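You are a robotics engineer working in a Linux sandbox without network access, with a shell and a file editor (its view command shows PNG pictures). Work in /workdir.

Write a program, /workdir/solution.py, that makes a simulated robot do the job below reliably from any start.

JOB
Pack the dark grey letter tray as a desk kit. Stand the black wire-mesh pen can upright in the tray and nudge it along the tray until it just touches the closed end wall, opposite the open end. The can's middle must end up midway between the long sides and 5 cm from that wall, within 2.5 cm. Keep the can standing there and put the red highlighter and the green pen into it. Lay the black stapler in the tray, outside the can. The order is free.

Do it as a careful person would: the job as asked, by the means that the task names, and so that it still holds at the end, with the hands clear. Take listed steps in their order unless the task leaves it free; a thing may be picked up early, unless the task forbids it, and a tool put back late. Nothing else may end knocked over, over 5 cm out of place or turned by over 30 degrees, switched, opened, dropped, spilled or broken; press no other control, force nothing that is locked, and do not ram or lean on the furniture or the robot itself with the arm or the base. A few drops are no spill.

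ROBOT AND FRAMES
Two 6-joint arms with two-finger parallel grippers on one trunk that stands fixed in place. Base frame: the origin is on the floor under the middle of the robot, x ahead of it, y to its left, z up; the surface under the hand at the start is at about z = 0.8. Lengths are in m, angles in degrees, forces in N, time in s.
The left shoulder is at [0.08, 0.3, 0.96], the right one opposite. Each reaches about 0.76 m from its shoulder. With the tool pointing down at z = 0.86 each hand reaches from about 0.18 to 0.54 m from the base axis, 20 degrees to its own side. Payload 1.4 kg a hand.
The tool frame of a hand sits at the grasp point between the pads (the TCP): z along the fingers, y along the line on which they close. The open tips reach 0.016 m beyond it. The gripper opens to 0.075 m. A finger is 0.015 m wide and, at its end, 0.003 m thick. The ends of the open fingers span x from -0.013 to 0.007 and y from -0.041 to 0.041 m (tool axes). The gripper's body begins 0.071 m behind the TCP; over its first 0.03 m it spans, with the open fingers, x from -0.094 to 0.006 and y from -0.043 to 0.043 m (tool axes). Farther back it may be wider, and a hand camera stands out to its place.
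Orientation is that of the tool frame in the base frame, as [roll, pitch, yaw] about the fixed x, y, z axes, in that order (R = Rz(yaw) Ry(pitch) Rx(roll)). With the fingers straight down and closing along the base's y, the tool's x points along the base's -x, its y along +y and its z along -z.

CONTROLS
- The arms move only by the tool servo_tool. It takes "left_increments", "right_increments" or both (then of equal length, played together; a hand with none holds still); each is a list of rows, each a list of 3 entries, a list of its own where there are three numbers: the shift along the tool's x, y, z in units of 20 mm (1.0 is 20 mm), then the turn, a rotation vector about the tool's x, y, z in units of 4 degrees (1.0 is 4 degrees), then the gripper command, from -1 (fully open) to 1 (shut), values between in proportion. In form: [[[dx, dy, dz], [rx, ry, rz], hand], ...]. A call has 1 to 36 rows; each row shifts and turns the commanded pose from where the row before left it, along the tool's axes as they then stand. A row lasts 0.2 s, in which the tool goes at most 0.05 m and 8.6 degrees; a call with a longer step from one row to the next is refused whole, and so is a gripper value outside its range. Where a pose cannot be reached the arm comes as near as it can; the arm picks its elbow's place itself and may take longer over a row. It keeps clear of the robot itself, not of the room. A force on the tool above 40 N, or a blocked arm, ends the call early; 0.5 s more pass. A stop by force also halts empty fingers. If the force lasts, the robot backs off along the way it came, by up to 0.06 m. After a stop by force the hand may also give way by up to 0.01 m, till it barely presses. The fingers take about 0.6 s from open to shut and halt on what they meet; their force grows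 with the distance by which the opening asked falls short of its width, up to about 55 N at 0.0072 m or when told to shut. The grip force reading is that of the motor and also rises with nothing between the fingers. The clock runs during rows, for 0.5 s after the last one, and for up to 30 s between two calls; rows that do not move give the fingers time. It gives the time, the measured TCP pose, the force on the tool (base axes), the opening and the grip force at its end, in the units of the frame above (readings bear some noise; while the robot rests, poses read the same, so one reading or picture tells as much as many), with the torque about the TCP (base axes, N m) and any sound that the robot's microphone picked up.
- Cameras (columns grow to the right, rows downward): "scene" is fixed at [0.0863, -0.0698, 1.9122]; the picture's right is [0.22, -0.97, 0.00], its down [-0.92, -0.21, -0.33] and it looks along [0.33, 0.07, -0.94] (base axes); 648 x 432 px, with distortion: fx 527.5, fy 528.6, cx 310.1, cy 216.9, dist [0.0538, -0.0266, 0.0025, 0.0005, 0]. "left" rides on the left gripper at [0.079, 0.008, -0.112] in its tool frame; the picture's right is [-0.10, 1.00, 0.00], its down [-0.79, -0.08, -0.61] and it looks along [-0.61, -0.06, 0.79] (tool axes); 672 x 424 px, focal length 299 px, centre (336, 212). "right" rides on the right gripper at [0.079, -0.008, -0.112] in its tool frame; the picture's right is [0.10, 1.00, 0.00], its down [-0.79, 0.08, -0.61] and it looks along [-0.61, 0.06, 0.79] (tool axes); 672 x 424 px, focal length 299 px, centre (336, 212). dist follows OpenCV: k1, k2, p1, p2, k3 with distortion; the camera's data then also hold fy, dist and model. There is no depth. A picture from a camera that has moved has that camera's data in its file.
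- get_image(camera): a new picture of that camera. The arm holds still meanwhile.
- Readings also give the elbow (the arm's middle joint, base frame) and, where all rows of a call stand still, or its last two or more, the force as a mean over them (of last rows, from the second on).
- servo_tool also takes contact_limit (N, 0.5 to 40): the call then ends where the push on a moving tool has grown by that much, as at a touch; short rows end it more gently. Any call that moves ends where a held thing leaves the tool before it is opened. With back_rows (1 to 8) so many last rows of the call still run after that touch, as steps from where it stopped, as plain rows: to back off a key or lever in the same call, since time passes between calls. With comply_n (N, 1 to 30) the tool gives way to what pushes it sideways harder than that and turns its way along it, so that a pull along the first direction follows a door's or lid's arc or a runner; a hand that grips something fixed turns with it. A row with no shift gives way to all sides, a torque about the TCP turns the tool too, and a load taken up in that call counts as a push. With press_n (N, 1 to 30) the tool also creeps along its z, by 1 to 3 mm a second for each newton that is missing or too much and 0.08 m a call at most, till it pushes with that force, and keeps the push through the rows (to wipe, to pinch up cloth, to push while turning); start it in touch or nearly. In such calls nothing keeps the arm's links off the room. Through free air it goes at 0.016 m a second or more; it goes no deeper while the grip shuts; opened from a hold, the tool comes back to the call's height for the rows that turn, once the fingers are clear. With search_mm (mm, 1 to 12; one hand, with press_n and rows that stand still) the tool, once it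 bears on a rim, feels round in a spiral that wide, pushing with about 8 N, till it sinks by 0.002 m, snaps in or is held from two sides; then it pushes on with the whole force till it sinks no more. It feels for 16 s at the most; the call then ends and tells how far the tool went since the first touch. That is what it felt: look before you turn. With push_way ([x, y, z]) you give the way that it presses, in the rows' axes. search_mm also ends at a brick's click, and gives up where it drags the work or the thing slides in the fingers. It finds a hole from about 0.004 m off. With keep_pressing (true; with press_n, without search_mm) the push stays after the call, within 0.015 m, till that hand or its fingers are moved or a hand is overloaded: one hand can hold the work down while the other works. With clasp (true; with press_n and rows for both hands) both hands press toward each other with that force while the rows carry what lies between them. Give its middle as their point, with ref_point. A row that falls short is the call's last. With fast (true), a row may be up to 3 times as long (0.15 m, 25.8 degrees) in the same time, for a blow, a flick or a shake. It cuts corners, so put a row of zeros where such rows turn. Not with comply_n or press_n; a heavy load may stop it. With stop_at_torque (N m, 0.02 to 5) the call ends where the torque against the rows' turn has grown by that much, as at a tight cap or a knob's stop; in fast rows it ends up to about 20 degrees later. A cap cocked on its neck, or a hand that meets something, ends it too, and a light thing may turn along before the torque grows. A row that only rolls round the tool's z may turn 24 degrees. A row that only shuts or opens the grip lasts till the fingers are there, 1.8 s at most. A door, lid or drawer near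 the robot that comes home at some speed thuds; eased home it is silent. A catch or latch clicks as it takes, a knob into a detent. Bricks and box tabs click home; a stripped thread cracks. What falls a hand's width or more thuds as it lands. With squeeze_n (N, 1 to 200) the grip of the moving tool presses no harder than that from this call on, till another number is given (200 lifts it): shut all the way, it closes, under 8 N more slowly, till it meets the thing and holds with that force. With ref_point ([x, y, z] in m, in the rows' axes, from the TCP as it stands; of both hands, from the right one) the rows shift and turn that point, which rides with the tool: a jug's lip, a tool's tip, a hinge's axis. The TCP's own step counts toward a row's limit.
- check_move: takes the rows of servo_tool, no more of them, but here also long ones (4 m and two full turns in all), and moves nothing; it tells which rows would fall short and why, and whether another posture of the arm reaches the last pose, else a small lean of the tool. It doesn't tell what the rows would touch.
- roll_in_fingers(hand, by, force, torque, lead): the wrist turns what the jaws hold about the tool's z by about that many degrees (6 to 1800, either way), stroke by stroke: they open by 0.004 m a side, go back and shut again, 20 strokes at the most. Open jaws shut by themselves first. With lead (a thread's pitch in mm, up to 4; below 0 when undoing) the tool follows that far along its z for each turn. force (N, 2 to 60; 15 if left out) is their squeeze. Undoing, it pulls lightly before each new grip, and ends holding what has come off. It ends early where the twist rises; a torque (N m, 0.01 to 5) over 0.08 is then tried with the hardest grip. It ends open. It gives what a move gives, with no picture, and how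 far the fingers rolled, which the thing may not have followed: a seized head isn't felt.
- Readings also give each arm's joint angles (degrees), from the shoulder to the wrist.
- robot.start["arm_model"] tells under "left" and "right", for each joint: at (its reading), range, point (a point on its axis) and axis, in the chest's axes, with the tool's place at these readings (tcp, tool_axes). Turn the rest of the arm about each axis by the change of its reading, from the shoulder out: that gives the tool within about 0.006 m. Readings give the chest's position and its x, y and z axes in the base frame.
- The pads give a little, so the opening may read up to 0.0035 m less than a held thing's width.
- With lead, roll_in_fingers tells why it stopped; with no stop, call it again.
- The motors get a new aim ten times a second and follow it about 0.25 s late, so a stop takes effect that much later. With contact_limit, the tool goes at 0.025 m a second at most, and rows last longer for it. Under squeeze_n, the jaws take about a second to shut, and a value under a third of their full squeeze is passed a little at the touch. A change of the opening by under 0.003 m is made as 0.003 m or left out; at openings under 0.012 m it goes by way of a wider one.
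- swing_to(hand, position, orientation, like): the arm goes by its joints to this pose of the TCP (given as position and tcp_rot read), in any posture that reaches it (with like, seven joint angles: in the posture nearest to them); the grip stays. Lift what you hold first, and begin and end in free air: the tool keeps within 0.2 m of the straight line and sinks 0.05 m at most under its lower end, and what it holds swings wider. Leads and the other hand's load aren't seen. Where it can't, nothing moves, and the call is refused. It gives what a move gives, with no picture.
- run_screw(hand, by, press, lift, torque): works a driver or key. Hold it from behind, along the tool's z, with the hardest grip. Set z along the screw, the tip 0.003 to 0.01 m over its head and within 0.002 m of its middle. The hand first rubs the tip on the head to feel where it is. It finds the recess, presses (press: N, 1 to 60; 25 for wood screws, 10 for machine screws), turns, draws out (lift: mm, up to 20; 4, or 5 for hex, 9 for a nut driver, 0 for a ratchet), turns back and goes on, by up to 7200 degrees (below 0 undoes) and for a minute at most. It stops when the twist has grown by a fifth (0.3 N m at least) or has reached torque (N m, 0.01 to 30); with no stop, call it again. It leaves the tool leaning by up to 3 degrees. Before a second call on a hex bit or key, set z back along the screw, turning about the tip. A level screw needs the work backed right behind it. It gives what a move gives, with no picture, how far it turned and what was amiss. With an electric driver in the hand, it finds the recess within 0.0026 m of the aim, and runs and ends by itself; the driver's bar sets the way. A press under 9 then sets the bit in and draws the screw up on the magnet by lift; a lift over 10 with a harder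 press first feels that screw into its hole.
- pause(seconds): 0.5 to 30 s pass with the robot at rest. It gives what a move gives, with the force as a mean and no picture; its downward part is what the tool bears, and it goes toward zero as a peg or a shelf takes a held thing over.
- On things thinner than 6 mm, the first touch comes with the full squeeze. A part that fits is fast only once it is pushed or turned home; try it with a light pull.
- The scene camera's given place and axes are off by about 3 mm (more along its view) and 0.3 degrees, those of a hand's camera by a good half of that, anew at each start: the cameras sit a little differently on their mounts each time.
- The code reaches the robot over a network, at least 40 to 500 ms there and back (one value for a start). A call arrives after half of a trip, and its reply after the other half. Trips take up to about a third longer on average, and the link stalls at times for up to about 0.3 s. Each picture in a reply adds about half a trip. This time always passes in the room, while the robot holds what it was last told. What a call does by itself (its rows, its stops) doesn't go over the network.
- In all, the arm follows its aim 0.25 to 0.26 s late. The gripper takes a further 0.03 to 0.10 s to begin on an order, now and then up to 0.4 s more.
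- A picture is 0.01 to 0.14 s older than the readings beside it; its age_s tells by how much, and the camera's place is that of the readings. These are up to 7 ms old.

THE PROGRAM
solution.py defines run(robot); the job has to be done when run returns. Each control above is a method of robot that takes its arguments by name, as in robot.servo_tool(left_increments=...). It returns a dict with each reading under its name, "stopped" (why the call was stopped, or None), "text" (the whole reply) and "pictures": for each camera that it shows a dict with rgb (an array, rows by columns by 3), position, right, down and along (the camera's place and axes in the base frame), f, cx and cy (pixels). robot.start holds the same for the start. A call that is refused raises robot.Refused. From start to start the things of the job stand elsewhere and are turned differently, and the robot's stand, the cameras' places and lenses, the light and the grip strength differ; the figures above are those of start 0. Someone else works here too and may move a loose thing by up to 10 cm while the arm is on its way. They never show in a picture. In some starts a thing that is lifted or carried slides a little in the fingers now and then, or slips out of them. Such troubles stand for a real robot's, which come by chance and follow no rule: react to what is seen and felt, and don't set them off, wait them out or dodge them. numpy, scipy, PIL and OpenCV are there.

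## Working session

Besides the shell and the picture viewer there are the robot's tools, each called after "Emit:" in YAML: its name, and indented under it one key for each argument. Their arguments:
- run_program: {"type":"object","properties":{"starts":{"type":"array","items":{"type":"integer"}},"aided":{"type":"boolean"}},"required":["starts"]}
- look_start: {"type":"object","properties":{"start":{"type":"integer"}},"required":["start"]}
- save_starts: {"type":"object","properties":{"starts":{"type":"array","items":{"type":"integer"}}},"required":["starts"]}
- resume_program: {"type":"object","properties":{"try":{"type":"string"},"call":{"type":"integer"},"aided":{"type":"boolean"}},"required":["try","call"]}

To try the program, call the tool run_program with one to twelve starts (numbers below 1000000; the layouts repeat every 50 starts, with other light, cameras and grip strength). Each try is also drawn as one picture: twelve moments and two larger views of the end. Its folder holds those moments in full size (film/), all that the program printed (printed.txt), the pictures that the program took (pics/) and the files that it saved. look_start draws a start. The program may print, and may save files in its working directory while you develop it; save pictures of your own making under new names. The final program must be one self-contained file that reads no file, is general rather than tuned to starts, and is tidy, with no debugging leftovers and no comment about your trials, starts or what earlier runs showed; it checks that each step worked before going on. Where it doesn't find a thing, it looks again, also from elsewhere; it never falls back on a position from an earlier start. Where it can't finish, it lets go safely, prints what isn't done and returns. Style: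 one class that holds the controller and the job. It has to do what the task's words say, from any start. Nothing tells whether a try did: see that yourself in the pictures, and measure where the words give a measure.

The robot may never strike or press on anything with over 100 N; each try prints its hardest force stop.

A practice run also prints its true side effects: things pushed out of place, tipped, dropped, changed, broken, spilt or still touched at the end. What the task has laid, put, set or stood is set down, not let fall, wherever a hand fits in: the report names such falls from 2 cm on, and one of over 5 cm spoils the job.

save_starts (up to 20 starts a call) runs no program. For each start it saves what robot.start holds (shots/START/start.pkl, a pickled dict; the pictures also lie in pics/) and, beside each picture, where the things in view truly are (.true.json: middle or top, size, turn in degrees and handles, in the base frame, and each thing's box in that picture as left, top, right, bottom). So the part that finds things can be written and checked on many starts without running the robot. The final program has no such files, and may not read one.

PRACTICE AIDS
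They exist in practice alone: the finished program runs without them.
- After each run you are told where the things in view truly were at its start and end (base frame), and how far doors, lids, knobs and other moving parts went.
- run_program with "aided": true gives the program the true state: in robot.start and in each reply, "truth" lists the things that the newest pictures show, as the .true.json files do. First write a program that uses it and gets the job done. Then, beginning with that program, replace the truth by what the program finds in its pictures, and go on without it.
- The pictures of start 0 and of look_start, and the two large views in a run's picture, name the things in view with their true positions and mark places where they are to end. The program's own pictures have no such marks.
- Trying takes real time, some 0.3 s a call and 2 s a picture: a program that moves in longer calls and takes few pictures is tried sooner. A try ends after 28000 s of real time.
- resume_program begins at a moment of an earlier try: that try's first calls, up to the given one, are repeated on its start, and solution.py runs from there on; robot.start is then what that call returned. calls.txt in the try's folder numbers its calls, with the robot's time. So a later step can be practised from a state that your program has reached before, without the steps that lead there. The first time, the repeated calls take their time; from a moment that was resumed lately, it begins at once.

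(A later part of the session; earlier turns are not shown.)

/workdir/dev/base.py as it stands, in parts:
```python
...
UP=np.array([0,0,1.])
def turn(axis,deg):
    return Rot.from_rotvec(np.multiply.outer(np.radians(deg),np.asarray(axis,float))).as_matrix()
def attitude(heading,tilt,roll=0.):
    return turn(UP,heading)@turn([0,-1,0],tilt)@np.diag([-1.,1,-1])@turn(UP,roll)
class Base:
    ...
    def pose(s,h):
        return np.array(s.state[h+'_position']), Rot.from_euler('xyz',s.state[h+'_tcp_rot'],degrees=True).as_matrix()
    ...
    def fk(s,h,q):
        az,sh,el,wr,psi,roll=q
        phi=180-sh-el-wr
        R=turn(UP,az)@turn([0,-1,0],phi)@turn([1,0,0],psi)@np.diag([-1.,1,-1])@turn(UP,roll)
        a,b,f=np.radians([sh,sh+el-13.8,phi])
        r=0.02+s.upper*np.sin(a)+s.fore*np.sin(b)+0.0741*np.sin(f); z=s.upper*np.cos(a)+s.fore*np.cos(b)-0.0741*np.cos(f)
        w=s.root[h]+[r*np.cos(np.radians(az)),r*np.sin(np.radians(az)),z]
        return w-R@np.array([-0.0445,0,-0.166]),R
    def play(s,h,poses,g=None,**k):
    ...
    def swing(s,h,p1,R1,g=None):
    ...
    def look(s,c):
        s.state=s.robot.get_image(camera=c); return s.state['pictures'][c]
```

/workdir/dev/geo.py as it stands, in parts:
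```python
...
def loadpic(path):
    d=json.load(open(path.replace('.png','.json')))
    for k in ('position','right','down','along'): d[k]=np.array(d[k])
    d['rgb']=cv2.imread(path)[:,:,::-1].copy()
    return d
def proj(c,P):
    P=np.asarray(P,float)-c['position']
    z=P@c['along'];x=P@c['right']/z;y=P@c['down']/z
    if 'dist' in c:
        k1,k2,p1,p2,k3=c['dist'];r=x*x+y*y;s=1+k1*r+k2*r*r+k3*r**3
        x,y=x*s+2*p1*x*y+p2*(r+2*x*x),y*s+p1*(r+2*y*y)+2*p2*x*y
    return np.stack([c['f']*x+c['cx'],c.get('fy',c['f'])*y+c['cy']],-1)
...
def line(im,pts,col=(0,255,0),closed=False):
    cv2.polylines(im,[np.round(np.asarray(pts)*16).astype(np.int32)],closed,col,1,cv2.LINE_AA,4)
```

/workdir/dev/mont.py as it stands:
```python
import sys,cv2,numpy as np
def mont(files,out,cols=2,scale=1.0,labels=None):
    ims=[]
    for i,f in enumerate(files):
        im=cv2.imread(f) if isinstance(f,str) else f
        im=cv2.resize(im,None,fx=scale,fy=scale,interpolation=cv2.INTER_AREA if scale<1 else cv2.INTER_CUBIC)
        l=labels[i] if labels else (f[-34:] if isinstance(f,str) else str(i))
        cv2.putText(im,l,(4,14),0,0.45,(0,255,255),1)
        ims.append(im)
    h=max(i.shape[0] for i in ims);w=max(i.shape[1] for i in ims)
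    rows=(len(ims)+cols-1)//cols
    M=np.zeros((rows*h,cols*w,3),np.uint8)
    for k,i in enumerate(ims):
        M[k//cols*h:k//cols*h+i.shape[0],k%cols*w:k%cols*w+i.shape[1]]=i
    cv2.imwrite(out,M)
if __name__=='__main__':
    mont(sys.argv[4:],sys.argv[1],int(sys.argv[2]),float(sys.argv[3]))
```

Emit:
run_program:
  starts: [11]
  aided: true

```text
start 11: the program ran to its end; ended at 67 s after 24 calls; force stops 0; side effects: none; picture: runs/004_start11/film.png
truly, at the start (base frame, m): pen pot middle [0.649, -0.173, 0.849], turned 178.0 degrees; letter tray top [0.651, 0.132, 0.804], turned -93.0 degrees; highlighter middle [0.347, -0.183, 0.808], turned 38.0 degrees; pen middle [0.404, -0.015, 0.805], turned 102.0 degrees; stapler middle [0.314, 0.231, 0.816], turned -112.0 degrees; stapler arm middle [0.313, 0.23, 0.841], turned to -0.0 degrees (shut 0.0, open 9.0); folded cleaning cloth middle [0.348, -0.478, 0.803], its own corners [[0.266, -0.401, 0.801], [0.266, -0.408, 0.803], [0.27, -0.408, 0.804], [0.277, -0.404, 0.805]], 27% lying open; sponge middle [0.52, -0.5, 0.816]; blood counter tube drawer middle [0.558, 0.51, 0.902], slid to 0.0 (shut 0.0, open 0.11); keyboard middle [0.405, 0.602, 0.813], turned -88.0 degrees; top letter tray middle [0.651, 0.132, 0.835], turned -93.0 degrees; counter's lyse bottle middle [0.735, 0.335, 0.884], turned -90.0 degrees; blood counter lyse feed arm middle [0.751, 0.335, 0.958], turned to -0.0 degrees (shut 0.0, open 90.0); tube rocker middle [0.67, -0.55, 0.852], turned -90.0 degrees; tube rocker cradle middle [0.68, -0.55, 0.894], turned to 0.0 degrees (shut -22.0, open 22.0); counter's diluent bottle middle [0.837, 0.335, 0.884], turned -90.0 degrees
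truly, at the end (base frame, m): pen pot middle [0.649, -0.173, 0.849], turned 178.0 degrees; letter tray top [0.651, 0.132, 0.804], turned -93.0 degrees; highlighter middle [0.347, -0.183, 0.808], turned 38.0 degrees; pen middle [0.404, -0.015, 0.805], turned 102.0 degrees; stapler arm middle [0.313, 0.23, 0.841], turned to -0.0 degrees (shut 0.0, open 9.0); top letter tray middle [0.651, 0.132, 0.835], turned -93.0 degrees; sponge middle [0.52, -0.5, 0.816]; blood counter lyse feed arm middle [0.751, 0.335, 0.958], turned to -0.0 degrees (shut 0.0, open 90.0); folded cleaning cloth middle [0.348, -0.478, 0.803], its own corners [[0.266, -0.401, 0.801], [0.266, -0.408, 0.803], [0.27, -0.408, 0.804], [0.277, -0.404, 0.805]], 27% lying open; tube rocker cradle middle [0.68, -0.55, 0.894], turned to 0.0 degrees (shut -22.0, open 22.0); counter's lyse bottle middle [0.735, 0.335, 0.884], turned -90.0 degrees
truly, parts that move: stapler arm turns from 0 (shut) to 9 (open) degrees: -0 at the start, -0 to -0 on the way, -0 at the end; blood counter tube drawer slides from 0 (shut) to 110 (open) mm: 0 at the start, 0 to 0 on the way, 0 at the end; blood counter lyse feed arm turns from 0 (shut) to 90 (open) degrees: -0 at the start, -0 to -0 on the way, -0 at the end; tube rocker cradle turns from -22 (shut) to 22 (open) degrees: 0 at the start, 0 to 0 on the way, 0 at the end
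left at [0.3579 0.3002 0.9758] err [-2.1  0.2 -4.2] [ 0.1  0.9 -0. ] F [-3.1, -0.4, -4.1] open 0.075 0.1 1.4 None
right at [ 0.3585 -0.2997  0.9744] err [-1.5  0.3 -5.6] [-0.   0.9 -0. ] F [-0.1, 0.2, -3.2] open 0.075 0.1 3.0 None
q [ 20. -20. 110.  60.   0.  -0.]
left at [0.3014 0.3876 1.0385] err [ 0.7 -0.   0.4] [0.  0.2 0. ] F [3.4, -0.4, 2.5] open 0.075 0.0 6.2 None
q [ 12.  44.  14.  32. -12.   0.]
right at [ 0.6692 -0.2032  1.278 ] err [ 1.4 -0.5 -9.1] [-0.2  1.3  0.2] F [-1.8, -1.3, -2.2] open 0.075 0.1 11.9 None
right at [ 0.663  -0.2045  1.2962] err [-17.   -4.5  -3.8] [ 0.2 -0.8 -0.2] F [-0.6, -0.8, 0.7] open 0.0 39.4 13.4 None
right at [ 0.663  -0.2044  1.2961] err [-17.   -4.4  -3.9] [ 0.2 -0.8 -0.2] F [-0.7, -1.4, 0.3] open 0.0 39.2 14.2 None
q [ 7. 32. 45. 13. -7. 90.]
right at [ 0.6735 -0.1995  1.2811] err [ -6.5   0.5 -18.9] [-0.6  1.  -0.3] F [4.9, 0.7, 2.9] open 0.0743 0.0 21.0 None
q [ 18.  41.  29.  20. -18. -90.]
right at [ 0.67   -0.2091  1.2513] err [-12.9  -4.   -7.2] [ 0.6 -0.3 -0. ] F [-9.2, -3.2, -7.4] open 0.0743 0.1 29.0 None
right at [ 0.6683 -0.2036  1.2918] err [-11.7  -3.6  -8.2] [ 0.4 -0.4  0.3] F [3.2, 0.6, 3.8] open 0.0743 0.1 34.4 None
q [ 27.  12. 101.  -1. -26.  10.]
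right at [ 0.5407 -0.1216  1.034 ] err [ -9.3  -1.6 -16. ] [-0.6  0.7  0.4] F [4.1, 2.4, 2.2] open 0.0743 0.1 42.0 None
q [-20.   9.  89.  46. -40.  42.]
left at [0.4163 0.0836 1.0484] err [-3.7  3.6 -1.6] [0.6 0.5 0.6] F [-7.6, 1.6, -4.7] open 0.075 0.0 45.5 None
q [ 18.   5. 119. -14. -16.  96.]
right at [ 0.5404 -0.1499  1.0343] err [ -9.6   0.1 -15.7] [-0.7  0.6  0.4] F [0.5, 0.0, 0.4] open 0.0743 0.1 52.3 None
q [ 30.  13. 110. -10. -28. -79.]
right at [ 0.5255 -0.1598  0.9996] err [-12.8  -3.7 -11.2] [ 0.4 -0.  -0.1] F [-4.4, -2.5, -2.3] open 0.0743 0.2 60.3 None
right at [ 0.5382 -0.1525  1.0388] err [-11.8  -2.5 -11.2] [ 0.5 -0.2 -0.2] F [-2.8, -2.2, -1.8] open 0.0743 0.0 65.5 None
q [ 30.  13. 110. -10. -28. -79.]
right at [ 0.5387 -0.1523  1.0398] err [-11.3  -2.3 -10.2] [ 0.4 -0.3 -0.2] F [-2.2, -1.8, -0.5] open 0.0 41.9 67.1 None
```

```bash
cd /workdir; ls runs/004_start11/pics/*.png; cat > dev/z2.py <<'E'
import sys,glob;sys.path.insert(0,'dev')
from geo import *;from mont import mont
ims=[]
for f in sorted(glob.glob('runs/004_start11/pics/*.png'))[3:]:
    im=cv2.imread(f); ims.append((255*(im/255.)**0.6).astype(np.uint8))
mont(ims,'v/a.png',3)
E
python3 dev/z2.py
```

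```text
runs/004_start11/pics/000_left.png
runs/004_start11/pics/000_right.png
runs/004_start11/pics/000_scene.png
runs/004_start11/pics/007_scene.png
runs/004_start11/pics/010_scene.png
runs/004_start11/pics/013_scene.png
runs/004_start11/pics/018_scene.png
runs/004_start11/pics/022_left.png
runs/004_start11/pics/023_scene.png
runs/004_start11/pics/026_left.png
runs/004_start11/pics/031_left.png
runs/004_start11/pics/033_left.png
```

View /workdir/v/a.png

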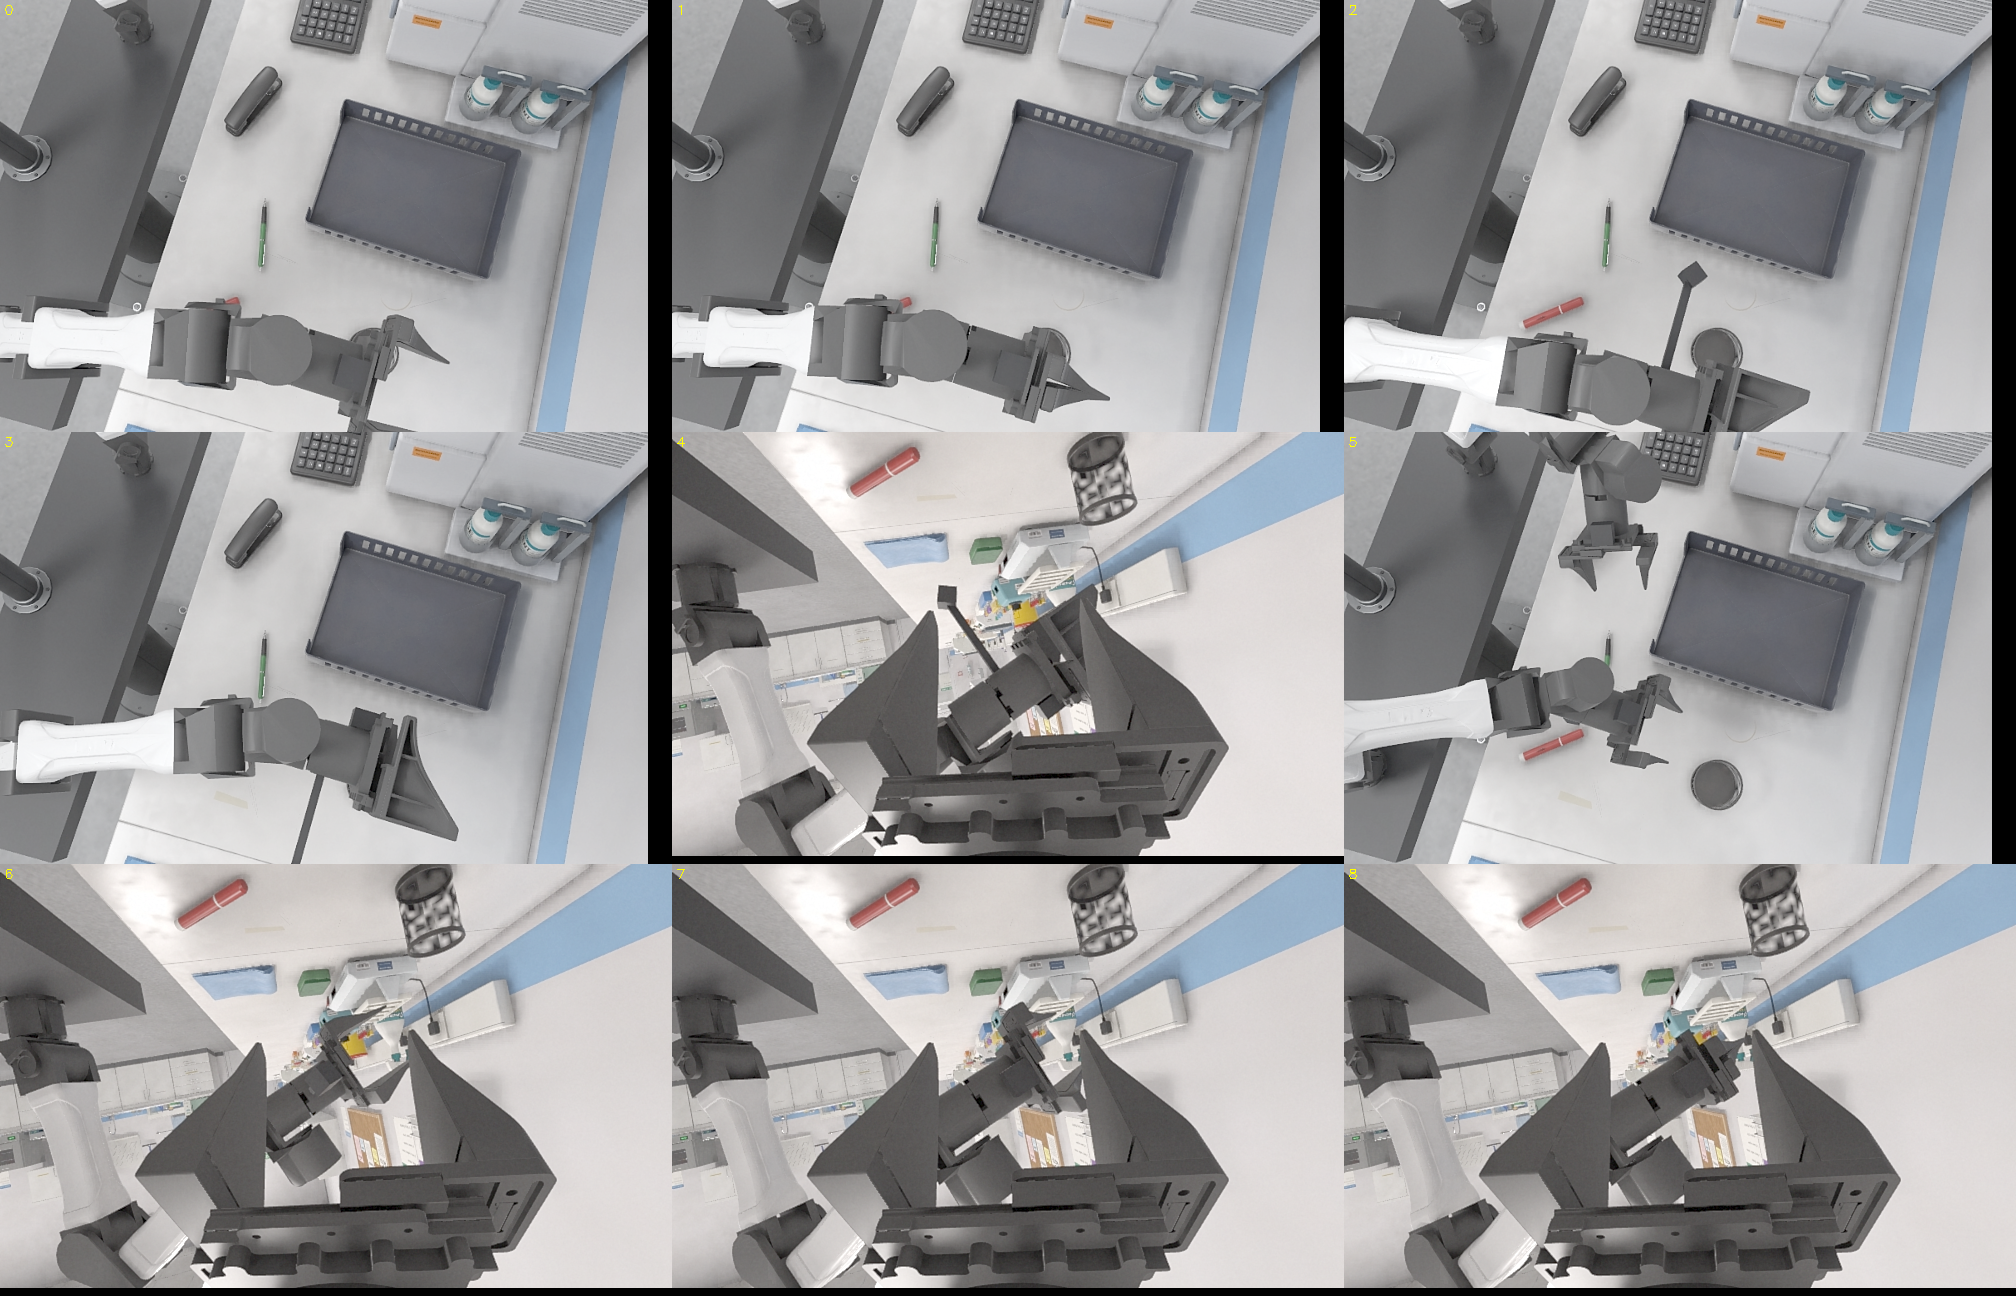

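```bash
cd /workdir && cat > dev/z3.py <<'E'
import sys,glob;sys.path.insert(0,'dev')
from geo import *;from mont import mont;from base import *
def rect(f,p,R,ax,off):
    c=loadpic('runs/004_start11/pics/'+f)
    k=3.0
    z=np.arange(-0.29,0.04,0.001/k);a=np.arange(-0.12,0.12,0.001/k)
    Z,A=np.meshgrid(z,a)
    L=np.zeros(Z.shape+(3,));L[...,2]=Z;L[...,ax]=A;L[...,1-ax]=off
    uv=proj(c,L@R.T+p).astype(np.float32)
    im=cv2.remap(c['rgb'][:,:,::-1],uv[...,0],uv[...,1],cv2.INTER_CUBIC)
    im=(255*(im/255.)**0.55).astype(np.uint8)
    for v in np.arange(-280,41,20):
        x=int((v+290)*k);cv2.line(im,(x,0),(x,im.shape[0]),(0,160,0) if v else (0,0,255),1);cv2.putText(im,str(v),(x+2,30),0,0.4,(255,0,0))
    for v in np.arange(-100,101,20):
        y=int((v+120)*k);cv2.line(im,(0,y),(im.shape[1],y),(0,160,0) if v else (0,0,255),1);cv2.putText(im,str(v),(2,y-2),0,0.4,(255,0,0))
    return im
E=lambda v,R:Rot.from_rotvec(np.radians(v)).as_matrix()@R
ims=[rect('007_scene.png',[0.6692,-0.2032,1.278],E([-.2,1.3,.2],attitude(0,90,0)),1,-0.06),
rect('010_scene.png',[0.663,-0.2044,1.2961],E([.2,-.8,-.2],attitude(0,90,0)),1,-0.06),
rect('013_scene.png',[0.6735,-0.1995,1.2811],E([-.6,1,-.3],attitude(0,90,90)),0,0.0),
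rect('018_scene.png',[0.6683,-0.2036,1.2918],E([.4,-.4,.3],attitude(0,90,-90)),0,0.04)]
mont(ims,'v/a.png',2)
E
python3 dev/z3.py
```

```text
(no output)
```

View /workdir/v/a.png

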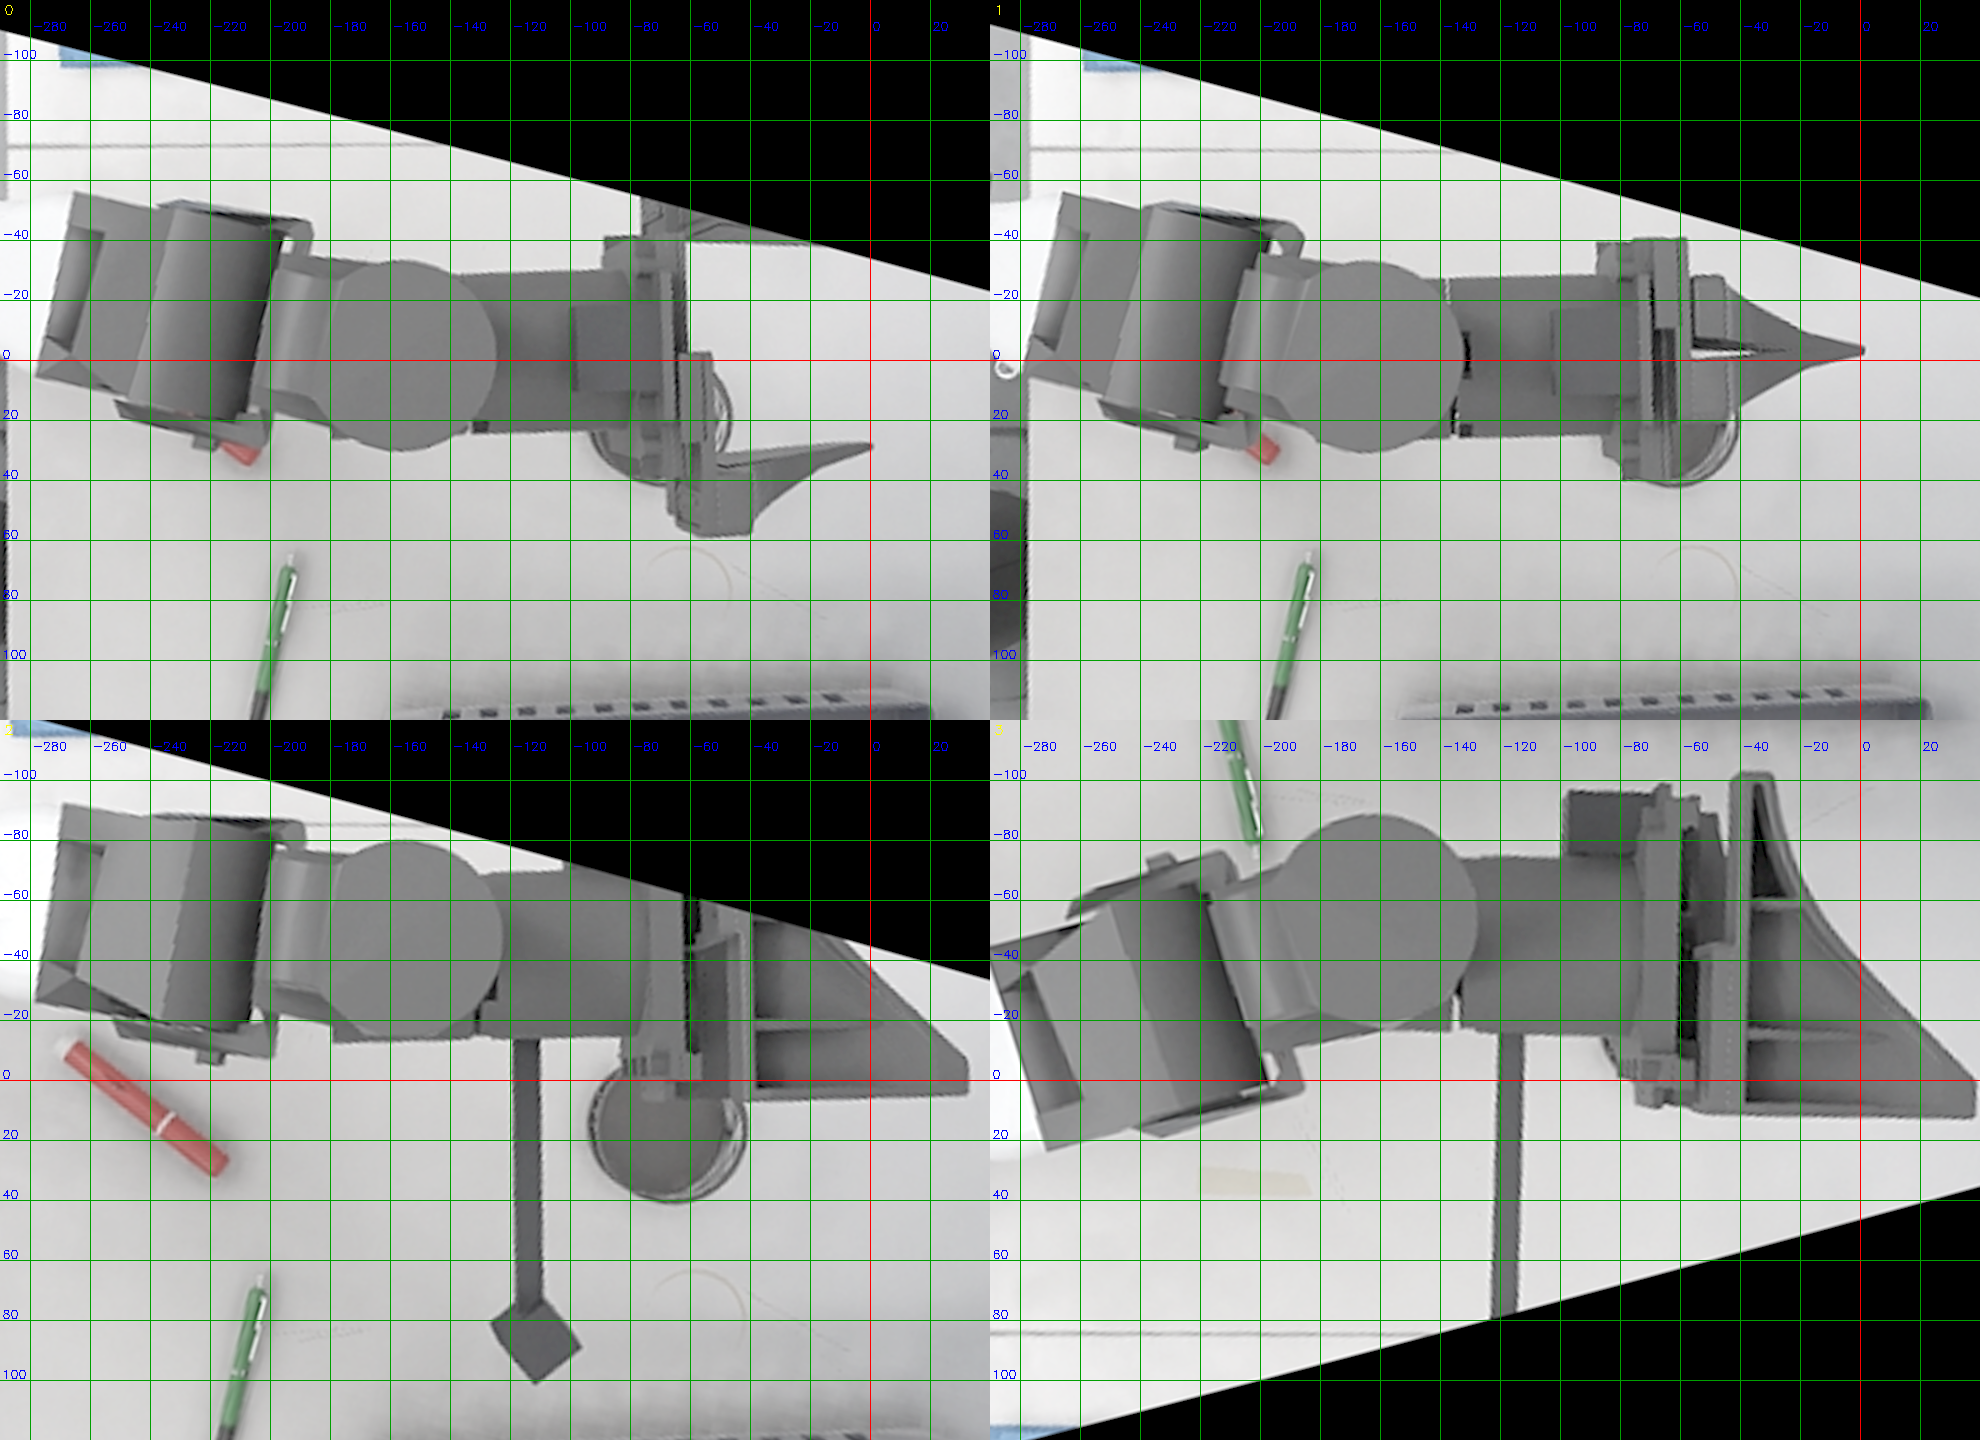

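```bash
cd /workdir && cat >> dev/base.py <<'E'
    def to(s,h,p,R=None,g=None,tol=0.002,**k):
        p=np.array(p,float)
        if not hasattr(s,'off'): s.off={'left':np.zeros(3),'right':np.zeros(3)}
        if not s.line(h,p+s.off[h],R,g,**k): return False
        for i in range(3):
            e=p-s.pose(h)[0]
            if np.linalg.norm(e)<tol: break
            s.off[h]=s.off[h]+e
            s.line(h,p+s.off[h],R)
        return True
    def true(s,name,cam='scene'):
        s.look(cam)
        for t in s.state['truth']['things'] if isinstance(s.state['truth'],dict) else s.state['truth']:
            if t['name']==name:
                print('   TRUE',name,t['centre'],t.get('yaw'),'tilt',t.get('tilt'),t.get('foot_top_z')); return t
    def jaws(s,h,w,**k):
        s.play(h,[s.aim[h]],1-2*w/0.075,**k)
E
cat > dev/e2.py <<'E'
def run(robot):
    s=Base(robot);h='right'
    s.line('left',[0.36,0.3,0.98]); s.line('right',[0.36,-0.3,0.98])
    s.swing('left',*s.fk('left',[20,-20,110,60,0,0]))
    for t,d,c,side in((25,0.025,0,1),(45,0.025,0.012,-1),(65,0.018,0.023,1)):
        print('=== tilt',t)
        can=np.array(s.true('pen pot')['centre']);can[2]=0.898
        hd=np.degrees(np.arctan2(can[1]+0.3,can[0]-0.06));R=attitude(hd,t);f=turn(UP,hd)[:,0]
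        p=can+side*0.037*R[:,1]+c*f-d*UP-0.016*R[:,2]
        s.swing(h,p+[0,0,0.07]-0.03*f,R,g=0.0)
        s.to(h,p+[0,0,0.045]);s.look(h)
        s.to(h,p,step=0.01);s.true('pen pot',h)
        s.jaws(h,0,squeeze_n=30);s.true('pen pot',h)
        s.to(h,p+[0,0,0.06],step=0.01);s.true('pen pot',h)
        s.line(h,p+s.off[h]+[-0.1,0.05,0.08]);s.true('pen pot')
        s.to(h,p+[0,0,0.02]);s.true('pen pot',h)
        for z in(0.008,0.004,0,-0.004,-0.008):
            s.line(h,p+s.off[h]+[0,0,z]);
        s.true('pen pot',h)
        s.jaws(h,0.035);s.true('pen pot',h)
        s.line(h,p+s.off[h]+[0,0,0.06],step=0.01)
        s.line(h,p+s.off[h]+[0,0,0.08]-0.12*f)
    for z in (0.03,0.05,0.07,0.09):
        print('=== push',z)
        can=np.array(s.true('pen pot')['centre']);can[2]=0.8+z
        hd=np.degrees(np.arctan2(can[1]+0.3,can[0]-0.06));R=attitude(hd,45);f=turn(UP,hd)[:,0]
        p=can-0.05*f-0.016*R[:,2]
        s.to(h,p-0.02*f+[0,0,0.05],R,g=-0.1)
        s.to(h,p);s.look(h)
        s.line(h,p+s.off[h]+0.035*f,step=0.004);s.true('pen pot',h)
        s.line(h,p+s.off[h]-0.03*f,step=0.01)
E
cat dev/base.py dev/e2.py > solution.py
```

```text
(no output)
```

Emit:
run_program:
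  starts: [0]
  aided: true

```text
start 0: the program ran to its end; ended at 162 s after 141 calls; force stops 0; side effects: none; picture: runs/005_start0/film.png
truly, at the start (base frame, m): pen pot middle [0.582, -0.201, 0.849], turned -36.0 degrees; letter tray top [0.591, 0.176, 0.804], turned -12.0 degrees; highlighter middle [0.441, -0.14, 0.808], turned 132.0 degrees; pen middle [0.335, 0.024, 0.805], turned -98.0 degrees; stapler middle [0.351, 0.199, 0.816], turned -66.0 degrees; folded cleaning cloth middle [0.398, -0.378, 0.803], its own corners [[0.316, -0.301, 0.801], [0.316, -0.308, 0.803], [0.32, -0.308, 0.804], [0.327, -0.304, 0.805]], 27% lying open; stapler arm middle [0.352, 0.198, 0.841], turned to -0.0 degrees (shut 0.0, open 9.0); sponge middle [0.57, -0.4, 0.816]; top letter tray middle [0.591, 0.176, 0.835], turned -12.0 degrees; keyboard middle [0.455, 0.614, 0.813], turned -88.0 degrees; blood counter control key middle [0.588, 0.535, 1.025], slid to -0.0 (shut 0.0, open 0.002); blood counter clean key middle [0.588, 0.535, 1.06], slid to -0.0 (shut 0.0, open 0.002); tube rocker power switch middle [0.631, -0.555, 0.821], turned to -12.0 degrees (shut -12.0, open 12.0); tube rocker middle [0.72, -0.45, 0.852], turned -90.0 degrees; tube rocker cradle middle [0.73, -0.45, 0.894], turned to 0.0 degrees (shut -22.0, open 22.0); blood counter tube drawer middle [0.608, 0.61, 0.902], slid to 0.0 (shut 0.0, open 0.11)
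truly, at the end (base frame, m): pen pot middle [0.663, -0.174, 0.849], turned -30.0 degrees; letter tray top [0.591, 0.176, 0.804], turned -12.0 degrees; highlighter middle [0.441, -0.14, 0.808], turned 132.0 degrees; pen middle [0.335, 0.024, 0.805], turned -98.0 degrees; stapler middle [0.351, 0.199, 0.816], turned -66.0 degrees; sponge middle [0.57, -0.4, 0.816]; folded cleaning cloth middle [0.398, -0.378, 0.803], its own corners [[0.316, -0.301, 0.801], [0.316, -0.308, 0.803], [0.32, -0.308, 0.804], [0.327, -0.304, 0.805]], 27% lying open; stapler arm middle [0.352, 0.198, 0.841], turned to -0.0 degrees (shut 0.0, open 9.0); tube rocker cradle middle [0.73, -0.45, 0.894], turned to 0.0 degrees (shut -22.0, open 22.0); tube rocker middle [0.72, -0.45, 0.852], turned -90.0 degrees; blood counter control key middle [0.588, 0.535, 1.025], slid to -0.0 (shut 0.0, open 0.002); blood counter clean key middle [0.588, 0.535, 1.06], slid to -0.0 (shut 0.0, open 0.002); blood counter count key middle [0.588, 0.6, 1.06], slid to -0.0 (shut 0.0, open 0.002); keyboard middle [0.455, 0.614, 0.813], turned -88.0 degrees; tube rocker power switch middle [0.631, -0.555, 0.821], turned to -12.0 degrees (shut -12.0, open 12.0); top letter tray middle [0.591, 0.176, 0.835], turned -12.0 degrees
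truly, parts that move: stapler arm turns from 0 (shut) to 9 (open) degrees: -0 at the start, -0 to -0 on the way, -0 at the end; blood counter control key slides from 0 (shut) to 2 (open) mm: -0 at the start, -0 to -0 on the way, -0 at the end; blood counter clean key slides from 0 (shut) to 2 (open) mm: -0 at the start, -0 to -0 on the way, -0 at the end; tube rocker power switch turns from -12 (shut) to 12 (open) degrees: -12 at the start, -12 to -12 on the way, -12 at the end; tube rocker cradle turns from -22 (shut) to 22 (open) degrees: 0 at the start, 0 to 0 on the way, 0 at the end; blood counter tube drawer slides from 0 (shut) to 110 (open) mm: 0 at the start, 0 to 0 on the way, 0 at the end; blood counter count key slides from 0 (shut) to 2 (open) mm: -0 at the start, -0 to -0 on the way, -0 at the end
t [ 0.5873 -0.194   0.8601] err [-1.3 -1.7  4. ] [ 0.1 -0.4 -0.1] F [-5.2, -1.6, 0.1] open 0.0416 0.0 133.7 None
   TRUE pen pot [0.632, -0.184, 0.849] -34.0 tilt 0 [0.8, 0.898]
right at [ 0.5232 -0.2067  0.8528] err [-1.7 -1.6 -3.3] [-0.2  0.9 -0.1] F [5.0, 0.9, -1.2] open 0.0416 0.1 136.3 None
=== push 0.07
   TRUE pen pot [0.632, -0.184, 0.849] -34.0 tilt 0 [0.8, 0.898]
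right at [ 0.5496 -0.1998  0.9187] err [-4.1 -1.5 -7.4] [-0.2  0.7 -0.1] F [-0.7, 0.1, -3.4] open 0.0416 0.1 138.3 None
right at [ 0.5522 -0.1991  0.9293] err [-4.2 -0.4 -9.4] [-0.2  0.9 -0.1] F [-4.1, -1.5, -2.5] open 0.0416 0.0 139.2 None
right at [ 0.5533 -0.2006  0.9323] err [-3.2 -0.9 -8.4] [-0.2  0.8 -0.3] F [2.6, 0.9, -2.2] open 0.0416 0.0 140.2 None
right at [ 0.5735 -0.1952  0.8968] err [-2.6  0.6  6.1] [ 0.  -0.2 -0.2] F [-0.8, 0.3, 2.3] open 0.0416 0.0 141.6 None
right at [ 0.5734 -0.1963  0.8829] err [-1.1  0.4  7.7] [ 0.1 -0.5 -0.3] F [0.1, 0.0, 2.7] open 0.0416 0.1 142.5 None
right at [ 0.5714 -0.1968  0.879 ] err [-1.6 -0.2  5.4] [ 0.1 -0.3 -0.3] F [0.8, -0.2, 1.1] open 0.0416 0.1 143.5 None
right at [ 0.5714 -0.1969  0.8789] err [-2.1 -0.9  2.9] [ 0.  -0.2 -0.3] F [-1.3, -0.2, 1.0] open 0.0416 0.2 144.4 None
right at [ 0.6036 -0.1896  0.8796] err [-4.2 -0.5  3.6] [ 0.1 -0.4 -0.2] F [-5.8, -2.1, 0.0] open 0.0416 0.5 147.4 None
   TRUE pen pot [0.648, -0.179, 0.849] -34.0 tilt 0 [0.8, 0.898]
right at [ 0.5419 -0.2019  0.871 ] err [-2.2  0.1 -5. ] [-0.2  0.9 -0.2] F [5.6, 0.6, -1.2] open 0.0416 0.1 150.0 None
=== push 0.09
   TRUE pen pot [0.648, -0.179, 0.849] -34.0 tilt 0 [0.8, 0.898]
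right at [ 0.568  -0.1955  0.9423] err [-2.  -0.3 -3.7] [-0.1  0.3 -0.2] F [-2.4, -0.5, -2.5] open 0.0416 0.1 151.8 None
right at [ 0.5682 -0.1961  0.9481] err [-2.1 -1.  -6.9] [-0.1  0.7 -0.2] F [-5.5, 0.2, -4.1] open 0.0416 0.0 152.7 None
right at [ 0.5683 -0.1953  0.9507] err [-2.2 -0.9 -7.5] [-0.2  0.7 -0.3] F [-0.1, 0.0, -2.8] open 0.0416 0.1 153.7 None
right at [ 0.5871 -0.1922  0.9156] err [-3.  -1.8  7.4] [ 0.1 -0.3 -0.2] F [-2.0, 0.1, 1.2] open 0.0416 0.1 155.1 None
right at [ 0.5896 -0.191   0.9017] err [-1.3 -1.5  7.8] [ 0.1 -0.4 -0.2] F [-0.4, -0.8, 2.0] open 0.0416 0.0 156.0 None
right at [ 0.6238 -0.1829  0.9019] err [-1.4 -0.4  8. ] [ 0.2 -1.1 -0.2] F [-7.5, -1.7, -0.6] open 0.0416 0.0 159.0 None
   TRUE pen pot [0.663, -0.174, 0.849] -30.0 tilt 0 [0.8, 0.898]
right at [ 0.5581 -0.1969  0.889 ] err [-3.4 -1.3 -4.9] [-0.3  0.9 -0.2] F [6.5, 1.0, -0.4] open 0.0416 0.1 161.6 None
```

```bash
cd /workdir && grep -n "" runs/005_start0/printed.txt | sed 's/right at//; s/None//' | cut -c1-135 | sed -n '5,100p' | awk '/TRUE|===/ || /open 0.00/ '; python3 - <<'E'
import sys,glob;sys.path.insert(0,'dev')
from mont import mont
f=sorted(glob.glob('runs/005_start0/pics/*right.png'))[1:]
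print(len(f))
mont([f[i] for i in (0,1,3,7,8,10,14,15,17,21,22,28)],'v/a.png',3,0.8)
E
```

```text
5:=== tilt 25
6:   TRUE pen pot [0.582, -0.201, 0.849] -36.0 tilt 0 [0.8, 0.898]
15:   TRUE pen pot [0.582, -0.201, 0.849] -36.0 tilt 0 [0.8, 0.898]
16: [ 0.5679 -0.1673  0.8856] err [-1.4  0.8  2. ] [ 0.2 -0.1 -0.2] F [-4.5, -1.0, 0.7] open 0.0053 28.7 19.8 
17:   TRUE pen pot [0.576, -0.201, 0.85] -45.0 tilt 1 [0.8, 0.9]
18: [ 0.5666 -0.1666  0.9411] err [-2.7  1.5 -2.5] [-0.   0.5 -0.1] F [-6.0, -1.4, -2.3] open 0.0053 28.6 22.4 
19: [ 0.5676 -0.1665  0.9485] err [-3.6  0.9 -1.5] [-0.   0.5 -0.1] F [-7.2, -2.2, -3.6] open 0.0053 28.7 23.3 
20:   TRUE pen pot [0.575, -0.201, 0.913] -44.0 tilt 1 [0.863, 0.963]
21: [ 0.4691 -0.1173  0.9613] err [-2.1  0.1 -8.7] [-0.2  1.8  0.3] F [4.0, 1.2, 0.6] open 0.0053 29.1 25.5 
22:   TRUE pen pot [0.476, -0.151, 0.925] -44.0 tilt 2 [0.875, 0.975]
23: [ 0.5669 -0.1674  0.9099] err [-4.3  0.  -0.1] [-0.   0.6 -0.4] F [-10.6, -1.6, -2.7] open 0.0053 28.9 27.9 
24: [ 0.569  -0.1666  0.9073] err [-3.7 -0.6 -0.3] [-0.1  0.7 -0.3] F [-7.8, -1.3, -1.8] open 0.0053 29.0 28.9 
25:   TRUE pen pot [0.576, -0.201, 0.871] -45.0 tilt 1 [0.821, 0.921]
26: [ 0.5707 -0.1653  0.9016] err [-2.   0.7  6. ] [ 0.1  0.1 -0.3] F [-1.5, 0.5, 1.1] open 0.0053 29.2 30.2 
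27: [ 0.57   -0.1651  0.8962] err [-2.7  0.9  4.6] [ 0.   0.3 -0.3] F [-4.6, -2.6, -0.3] open 0.0053 28.4 31.2 
28: [ 0.571  -0.166   0.8906] err [-1.7 -0.   3. ] [ 0.   0.4 -0.3] F [0.0, 0.5, 0.4] open 0.0053 28.5 32.2 
29: [ 0.5699 -0.1656  0.886 ] err [-2.8  0.4  2.4] [ 0.   0.4 -0.3] F [5.2, 0.8, 0.9] open 0.0053 28.6 33.1 
30: [ 0.5719 -0.1657  0.8853] err [-0.8  0.3  5.7] [ 0.1 -0.1 -0.4] F [3.0, 1.8, 3.4] open 0.0053 28.8 34.1 
31:   TRUE pen pot [0.58, -0.2, 0.85] -45.0 tilt 1 [0.8, 0.9]
33:   TRUE pen pot [0.581, -0.201, 0.849] -45.0 tilt 0 [0.8, 0.898]
36:=== tilt 45
37:   TRUE pen pot [0.581, -0.201, 0.849] -45.0 tilt 0 [0.8, 0.898]
46:   TRUE pen pot [0.581, -0.201, 0.849] -45.0 tilt 0 [0.8, 0.898]
47: [ 0.5895 -0.2368  0.8842] err [-2.3  1.5 -5.8] [-0.1  0.4 -0.1] F [0.9, 0.1, -0.7] open 0.0066 31.1 53.0 
48:   TRUE pen pot [0.58, -0.199, 0.849] -44.0 tilt 0 [0.8, 0.899]
49: [ 0.5859 -0.2373  0.932 ] err [ -5.9   1.  -18. ] [-0.3  2.4 -0. ] F [-1.5, -0.7, -3.7] open 0.0066 30.7 55.5 
50: [ 0.5887 -0.2372  0.9449] err [ -5.8   1.  -17.4] [-0.3  2.3 -0. ] F [-3.6, -0.1, -4.9] open 0.0066 31.0 56.5 
51:   TRUE pen pot [0.578, -0.2, 0.91] -44.0 tilt 2 [0.859, 0.96]
52: [ 0.4932 -0.1877  0.9747] err [-1.3  0.5 -7.6] [-0.5  1.3  0.4] F [5.8, 1.2, -0.5] open 0.0066 30.8 58.7 
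53:   TRUE pen pot [0.482, -0.151, 0.939] -44.0 tilt 1 [0.889, 0.989]
54: [ 0.583  -0.2384  0.9171] err [-11.5  -0.2  -5.2] [-0.5  2.1 -0.4] F [-9.9, -1.4, -2.3] open 0.0063 30.5 61.1 
55: [ 0.59   -0.2379  0.9044] err [-10.   -0.9  -5.1] [-0.4  2.  -0.4] F [-4.0, -0.5, -0.5] open 0.0063 29.9 62.0 
56:   TRUE pen pot [0.579, -0.201, 0.869] -45.0 tilt 1 [0.819, 0.92]
57: [ 0.5949 -0.2369  0.9008] err [-5.1  0.1  3.3] [-0.3  0.7 -0.4] F [1.1, -0.6, 2.4] open 0.0063 30.1 63.4 
58: [ 0.5939 -0.2373  0.8941] err [-6.1 -0.3  0.6] [-0.3  1.1 -0.4] F [0.1, 0.2, 0.2] open 0.0063 30.9 64.4 
59: [ 0.594  -0.2371  0.8906] err [-6.  -0.1  1.1] [-0.3  1.  -0.4] F [2.0, 0.9, -0.2] open 0.0063 30.6 65.4 
60: [ 0.5947 -0.2371  0.8865] err [-5.3 -0.1  1. ] [-0.3  0.9 -0.4] F [1.6, 1.3, 1.7] open 0.0063 30.3 66.3 
61: [ 0.595  -0.237   0.8837] err [-5.  -0.   2.2] [-0.3  0.8 -0.3] F [-3.1, -0.8, 0.9] open 0.0063 30.4 67.3 
62:   TRUE pen pot [0.586, -0.2, 0.849] -45.0 tilt 0 [0.8, 0.898]
64:   TRUE pen pot [0.585, -0.2, 0.849] -45.0 tilt 0 [0.8, 0.898]
67:=== tilt 65
68:   TRUE pen pot [0.585, -0.2, 0.849] -45.0 tilt 0 [0.8, 0.898]
79:   TRUE pen pot [0.585, -0.2, 0.849] -45.0 tilt 0 [0.8, 0.898]
80: [ 0.586  -0.1618  0.8843] err [-0.5  0.8 -0.2] [ 0.1 -0.1  0. ] F [2.7, 0.3, -0.7] open 0.0099 29.8 88.7 
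81:   TRUE pen pot [0.583, -0.196, 0.849] -49.0 tilt 1 [0.8, 0.899]
82: [ 0.5807 -0.1631  0.9256] err [ -5.8  -0.5 -18.9] [-0.7  2.6 -0. ] F [-3.0, -1.4, -4.5] open 0.0086 34.8 91.1 
83: [ 0.5866 -0.1626  0.9491] err [ -5.7  -1.  -16.6] [-0.6  2.4 -0. ] F [-1.0, -0.8, -4.2] open 0.0086 34.6 92.0 
84: [ 0.5867 -0.162   0.9487] err [ -5.4  -1.  -14.6] [-0.7  2.4  0.1] F [0.0, 0.5, -2.0] open 0.0086 34.5 93.0 
85:   TRUE pen pot [0.585, -0.195, 0.912] -46.0 tilt 1 [0.863, 0.962]
86: [ 0.4909 -0.1099  0.9763] err [-1.2  1.1 -7. ] [-0.7  1.3  0.4] F [4.9, 1.9, -1.2] open 0.0069 25.8 95.2 
87:   TRUE pen pot [0.495, -0.144, 0.941] -42.0 tilt 4 [0.888, 0.993]
88: [ 0.5824 -0.1623  0.9139] err [-9.7 -1.3 -9.4] [-0.5  2.5 -0.5] F [-7.8, -1.9, 0.0] open 0.0069 25.9 97.7 
89: [ 0.5861 -0.1612  0.9059] err [-10.   -0.4 -10.3] [-0.4  2.6 -0.4] F [-4.5, -0.5, -0.7] open 0.0069 47.9 98.6 
90:   TRUE pen pot [0.589, -0.195, 0.871] -43.0 tilt 3 [0.819, 0.922]
91: [ 0.5908 -0.1599  0.9017] err [-5.3  0.9 -2.5] [-0.2  1.6 -0.4] F [1.0, 0.3, 1.1] open 0.0066 47.7 100.0 
92: [ 0.5918 -0.1603  0.8972] err [-4.3  0.5 -3. ] [-0.1  1.5 -0.4] F [2.8, 1.6, 0.3] open 0.0066 48.0 101.0 
93: [ 0.592  -0.1603  0.8933] err [-4.1  0.5 -2.9] [-0.1  1.6 -0.4] F [2.8, 0.3, 1.5] open 0.0066 47.7 101.9 
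94: [ 0.5924 -0.1603  0.8898] err [-3.7  0.5 -2.4] [-0.1  1.5 -0.4] F [1.6, 1.2, 1.4] open 0.0066 47.5 102.9 
95: [ 0.5925 -0.1598  0.8867] err [-3.6  1.  -1.5] [-0.   1.4 -0.3] F [-1.2, -0.2, 1.7] open 0.0066 48.1 103.9 
96:   TRUE pen pot [0.596, -0.194, 0.852] -43.0 tilt 4 [0.799, 0.905]
98:   TRUE pen pot [0.598, -0.195, 0.849] -37.0 tilt 0 [0.8, 0.898]
29
```

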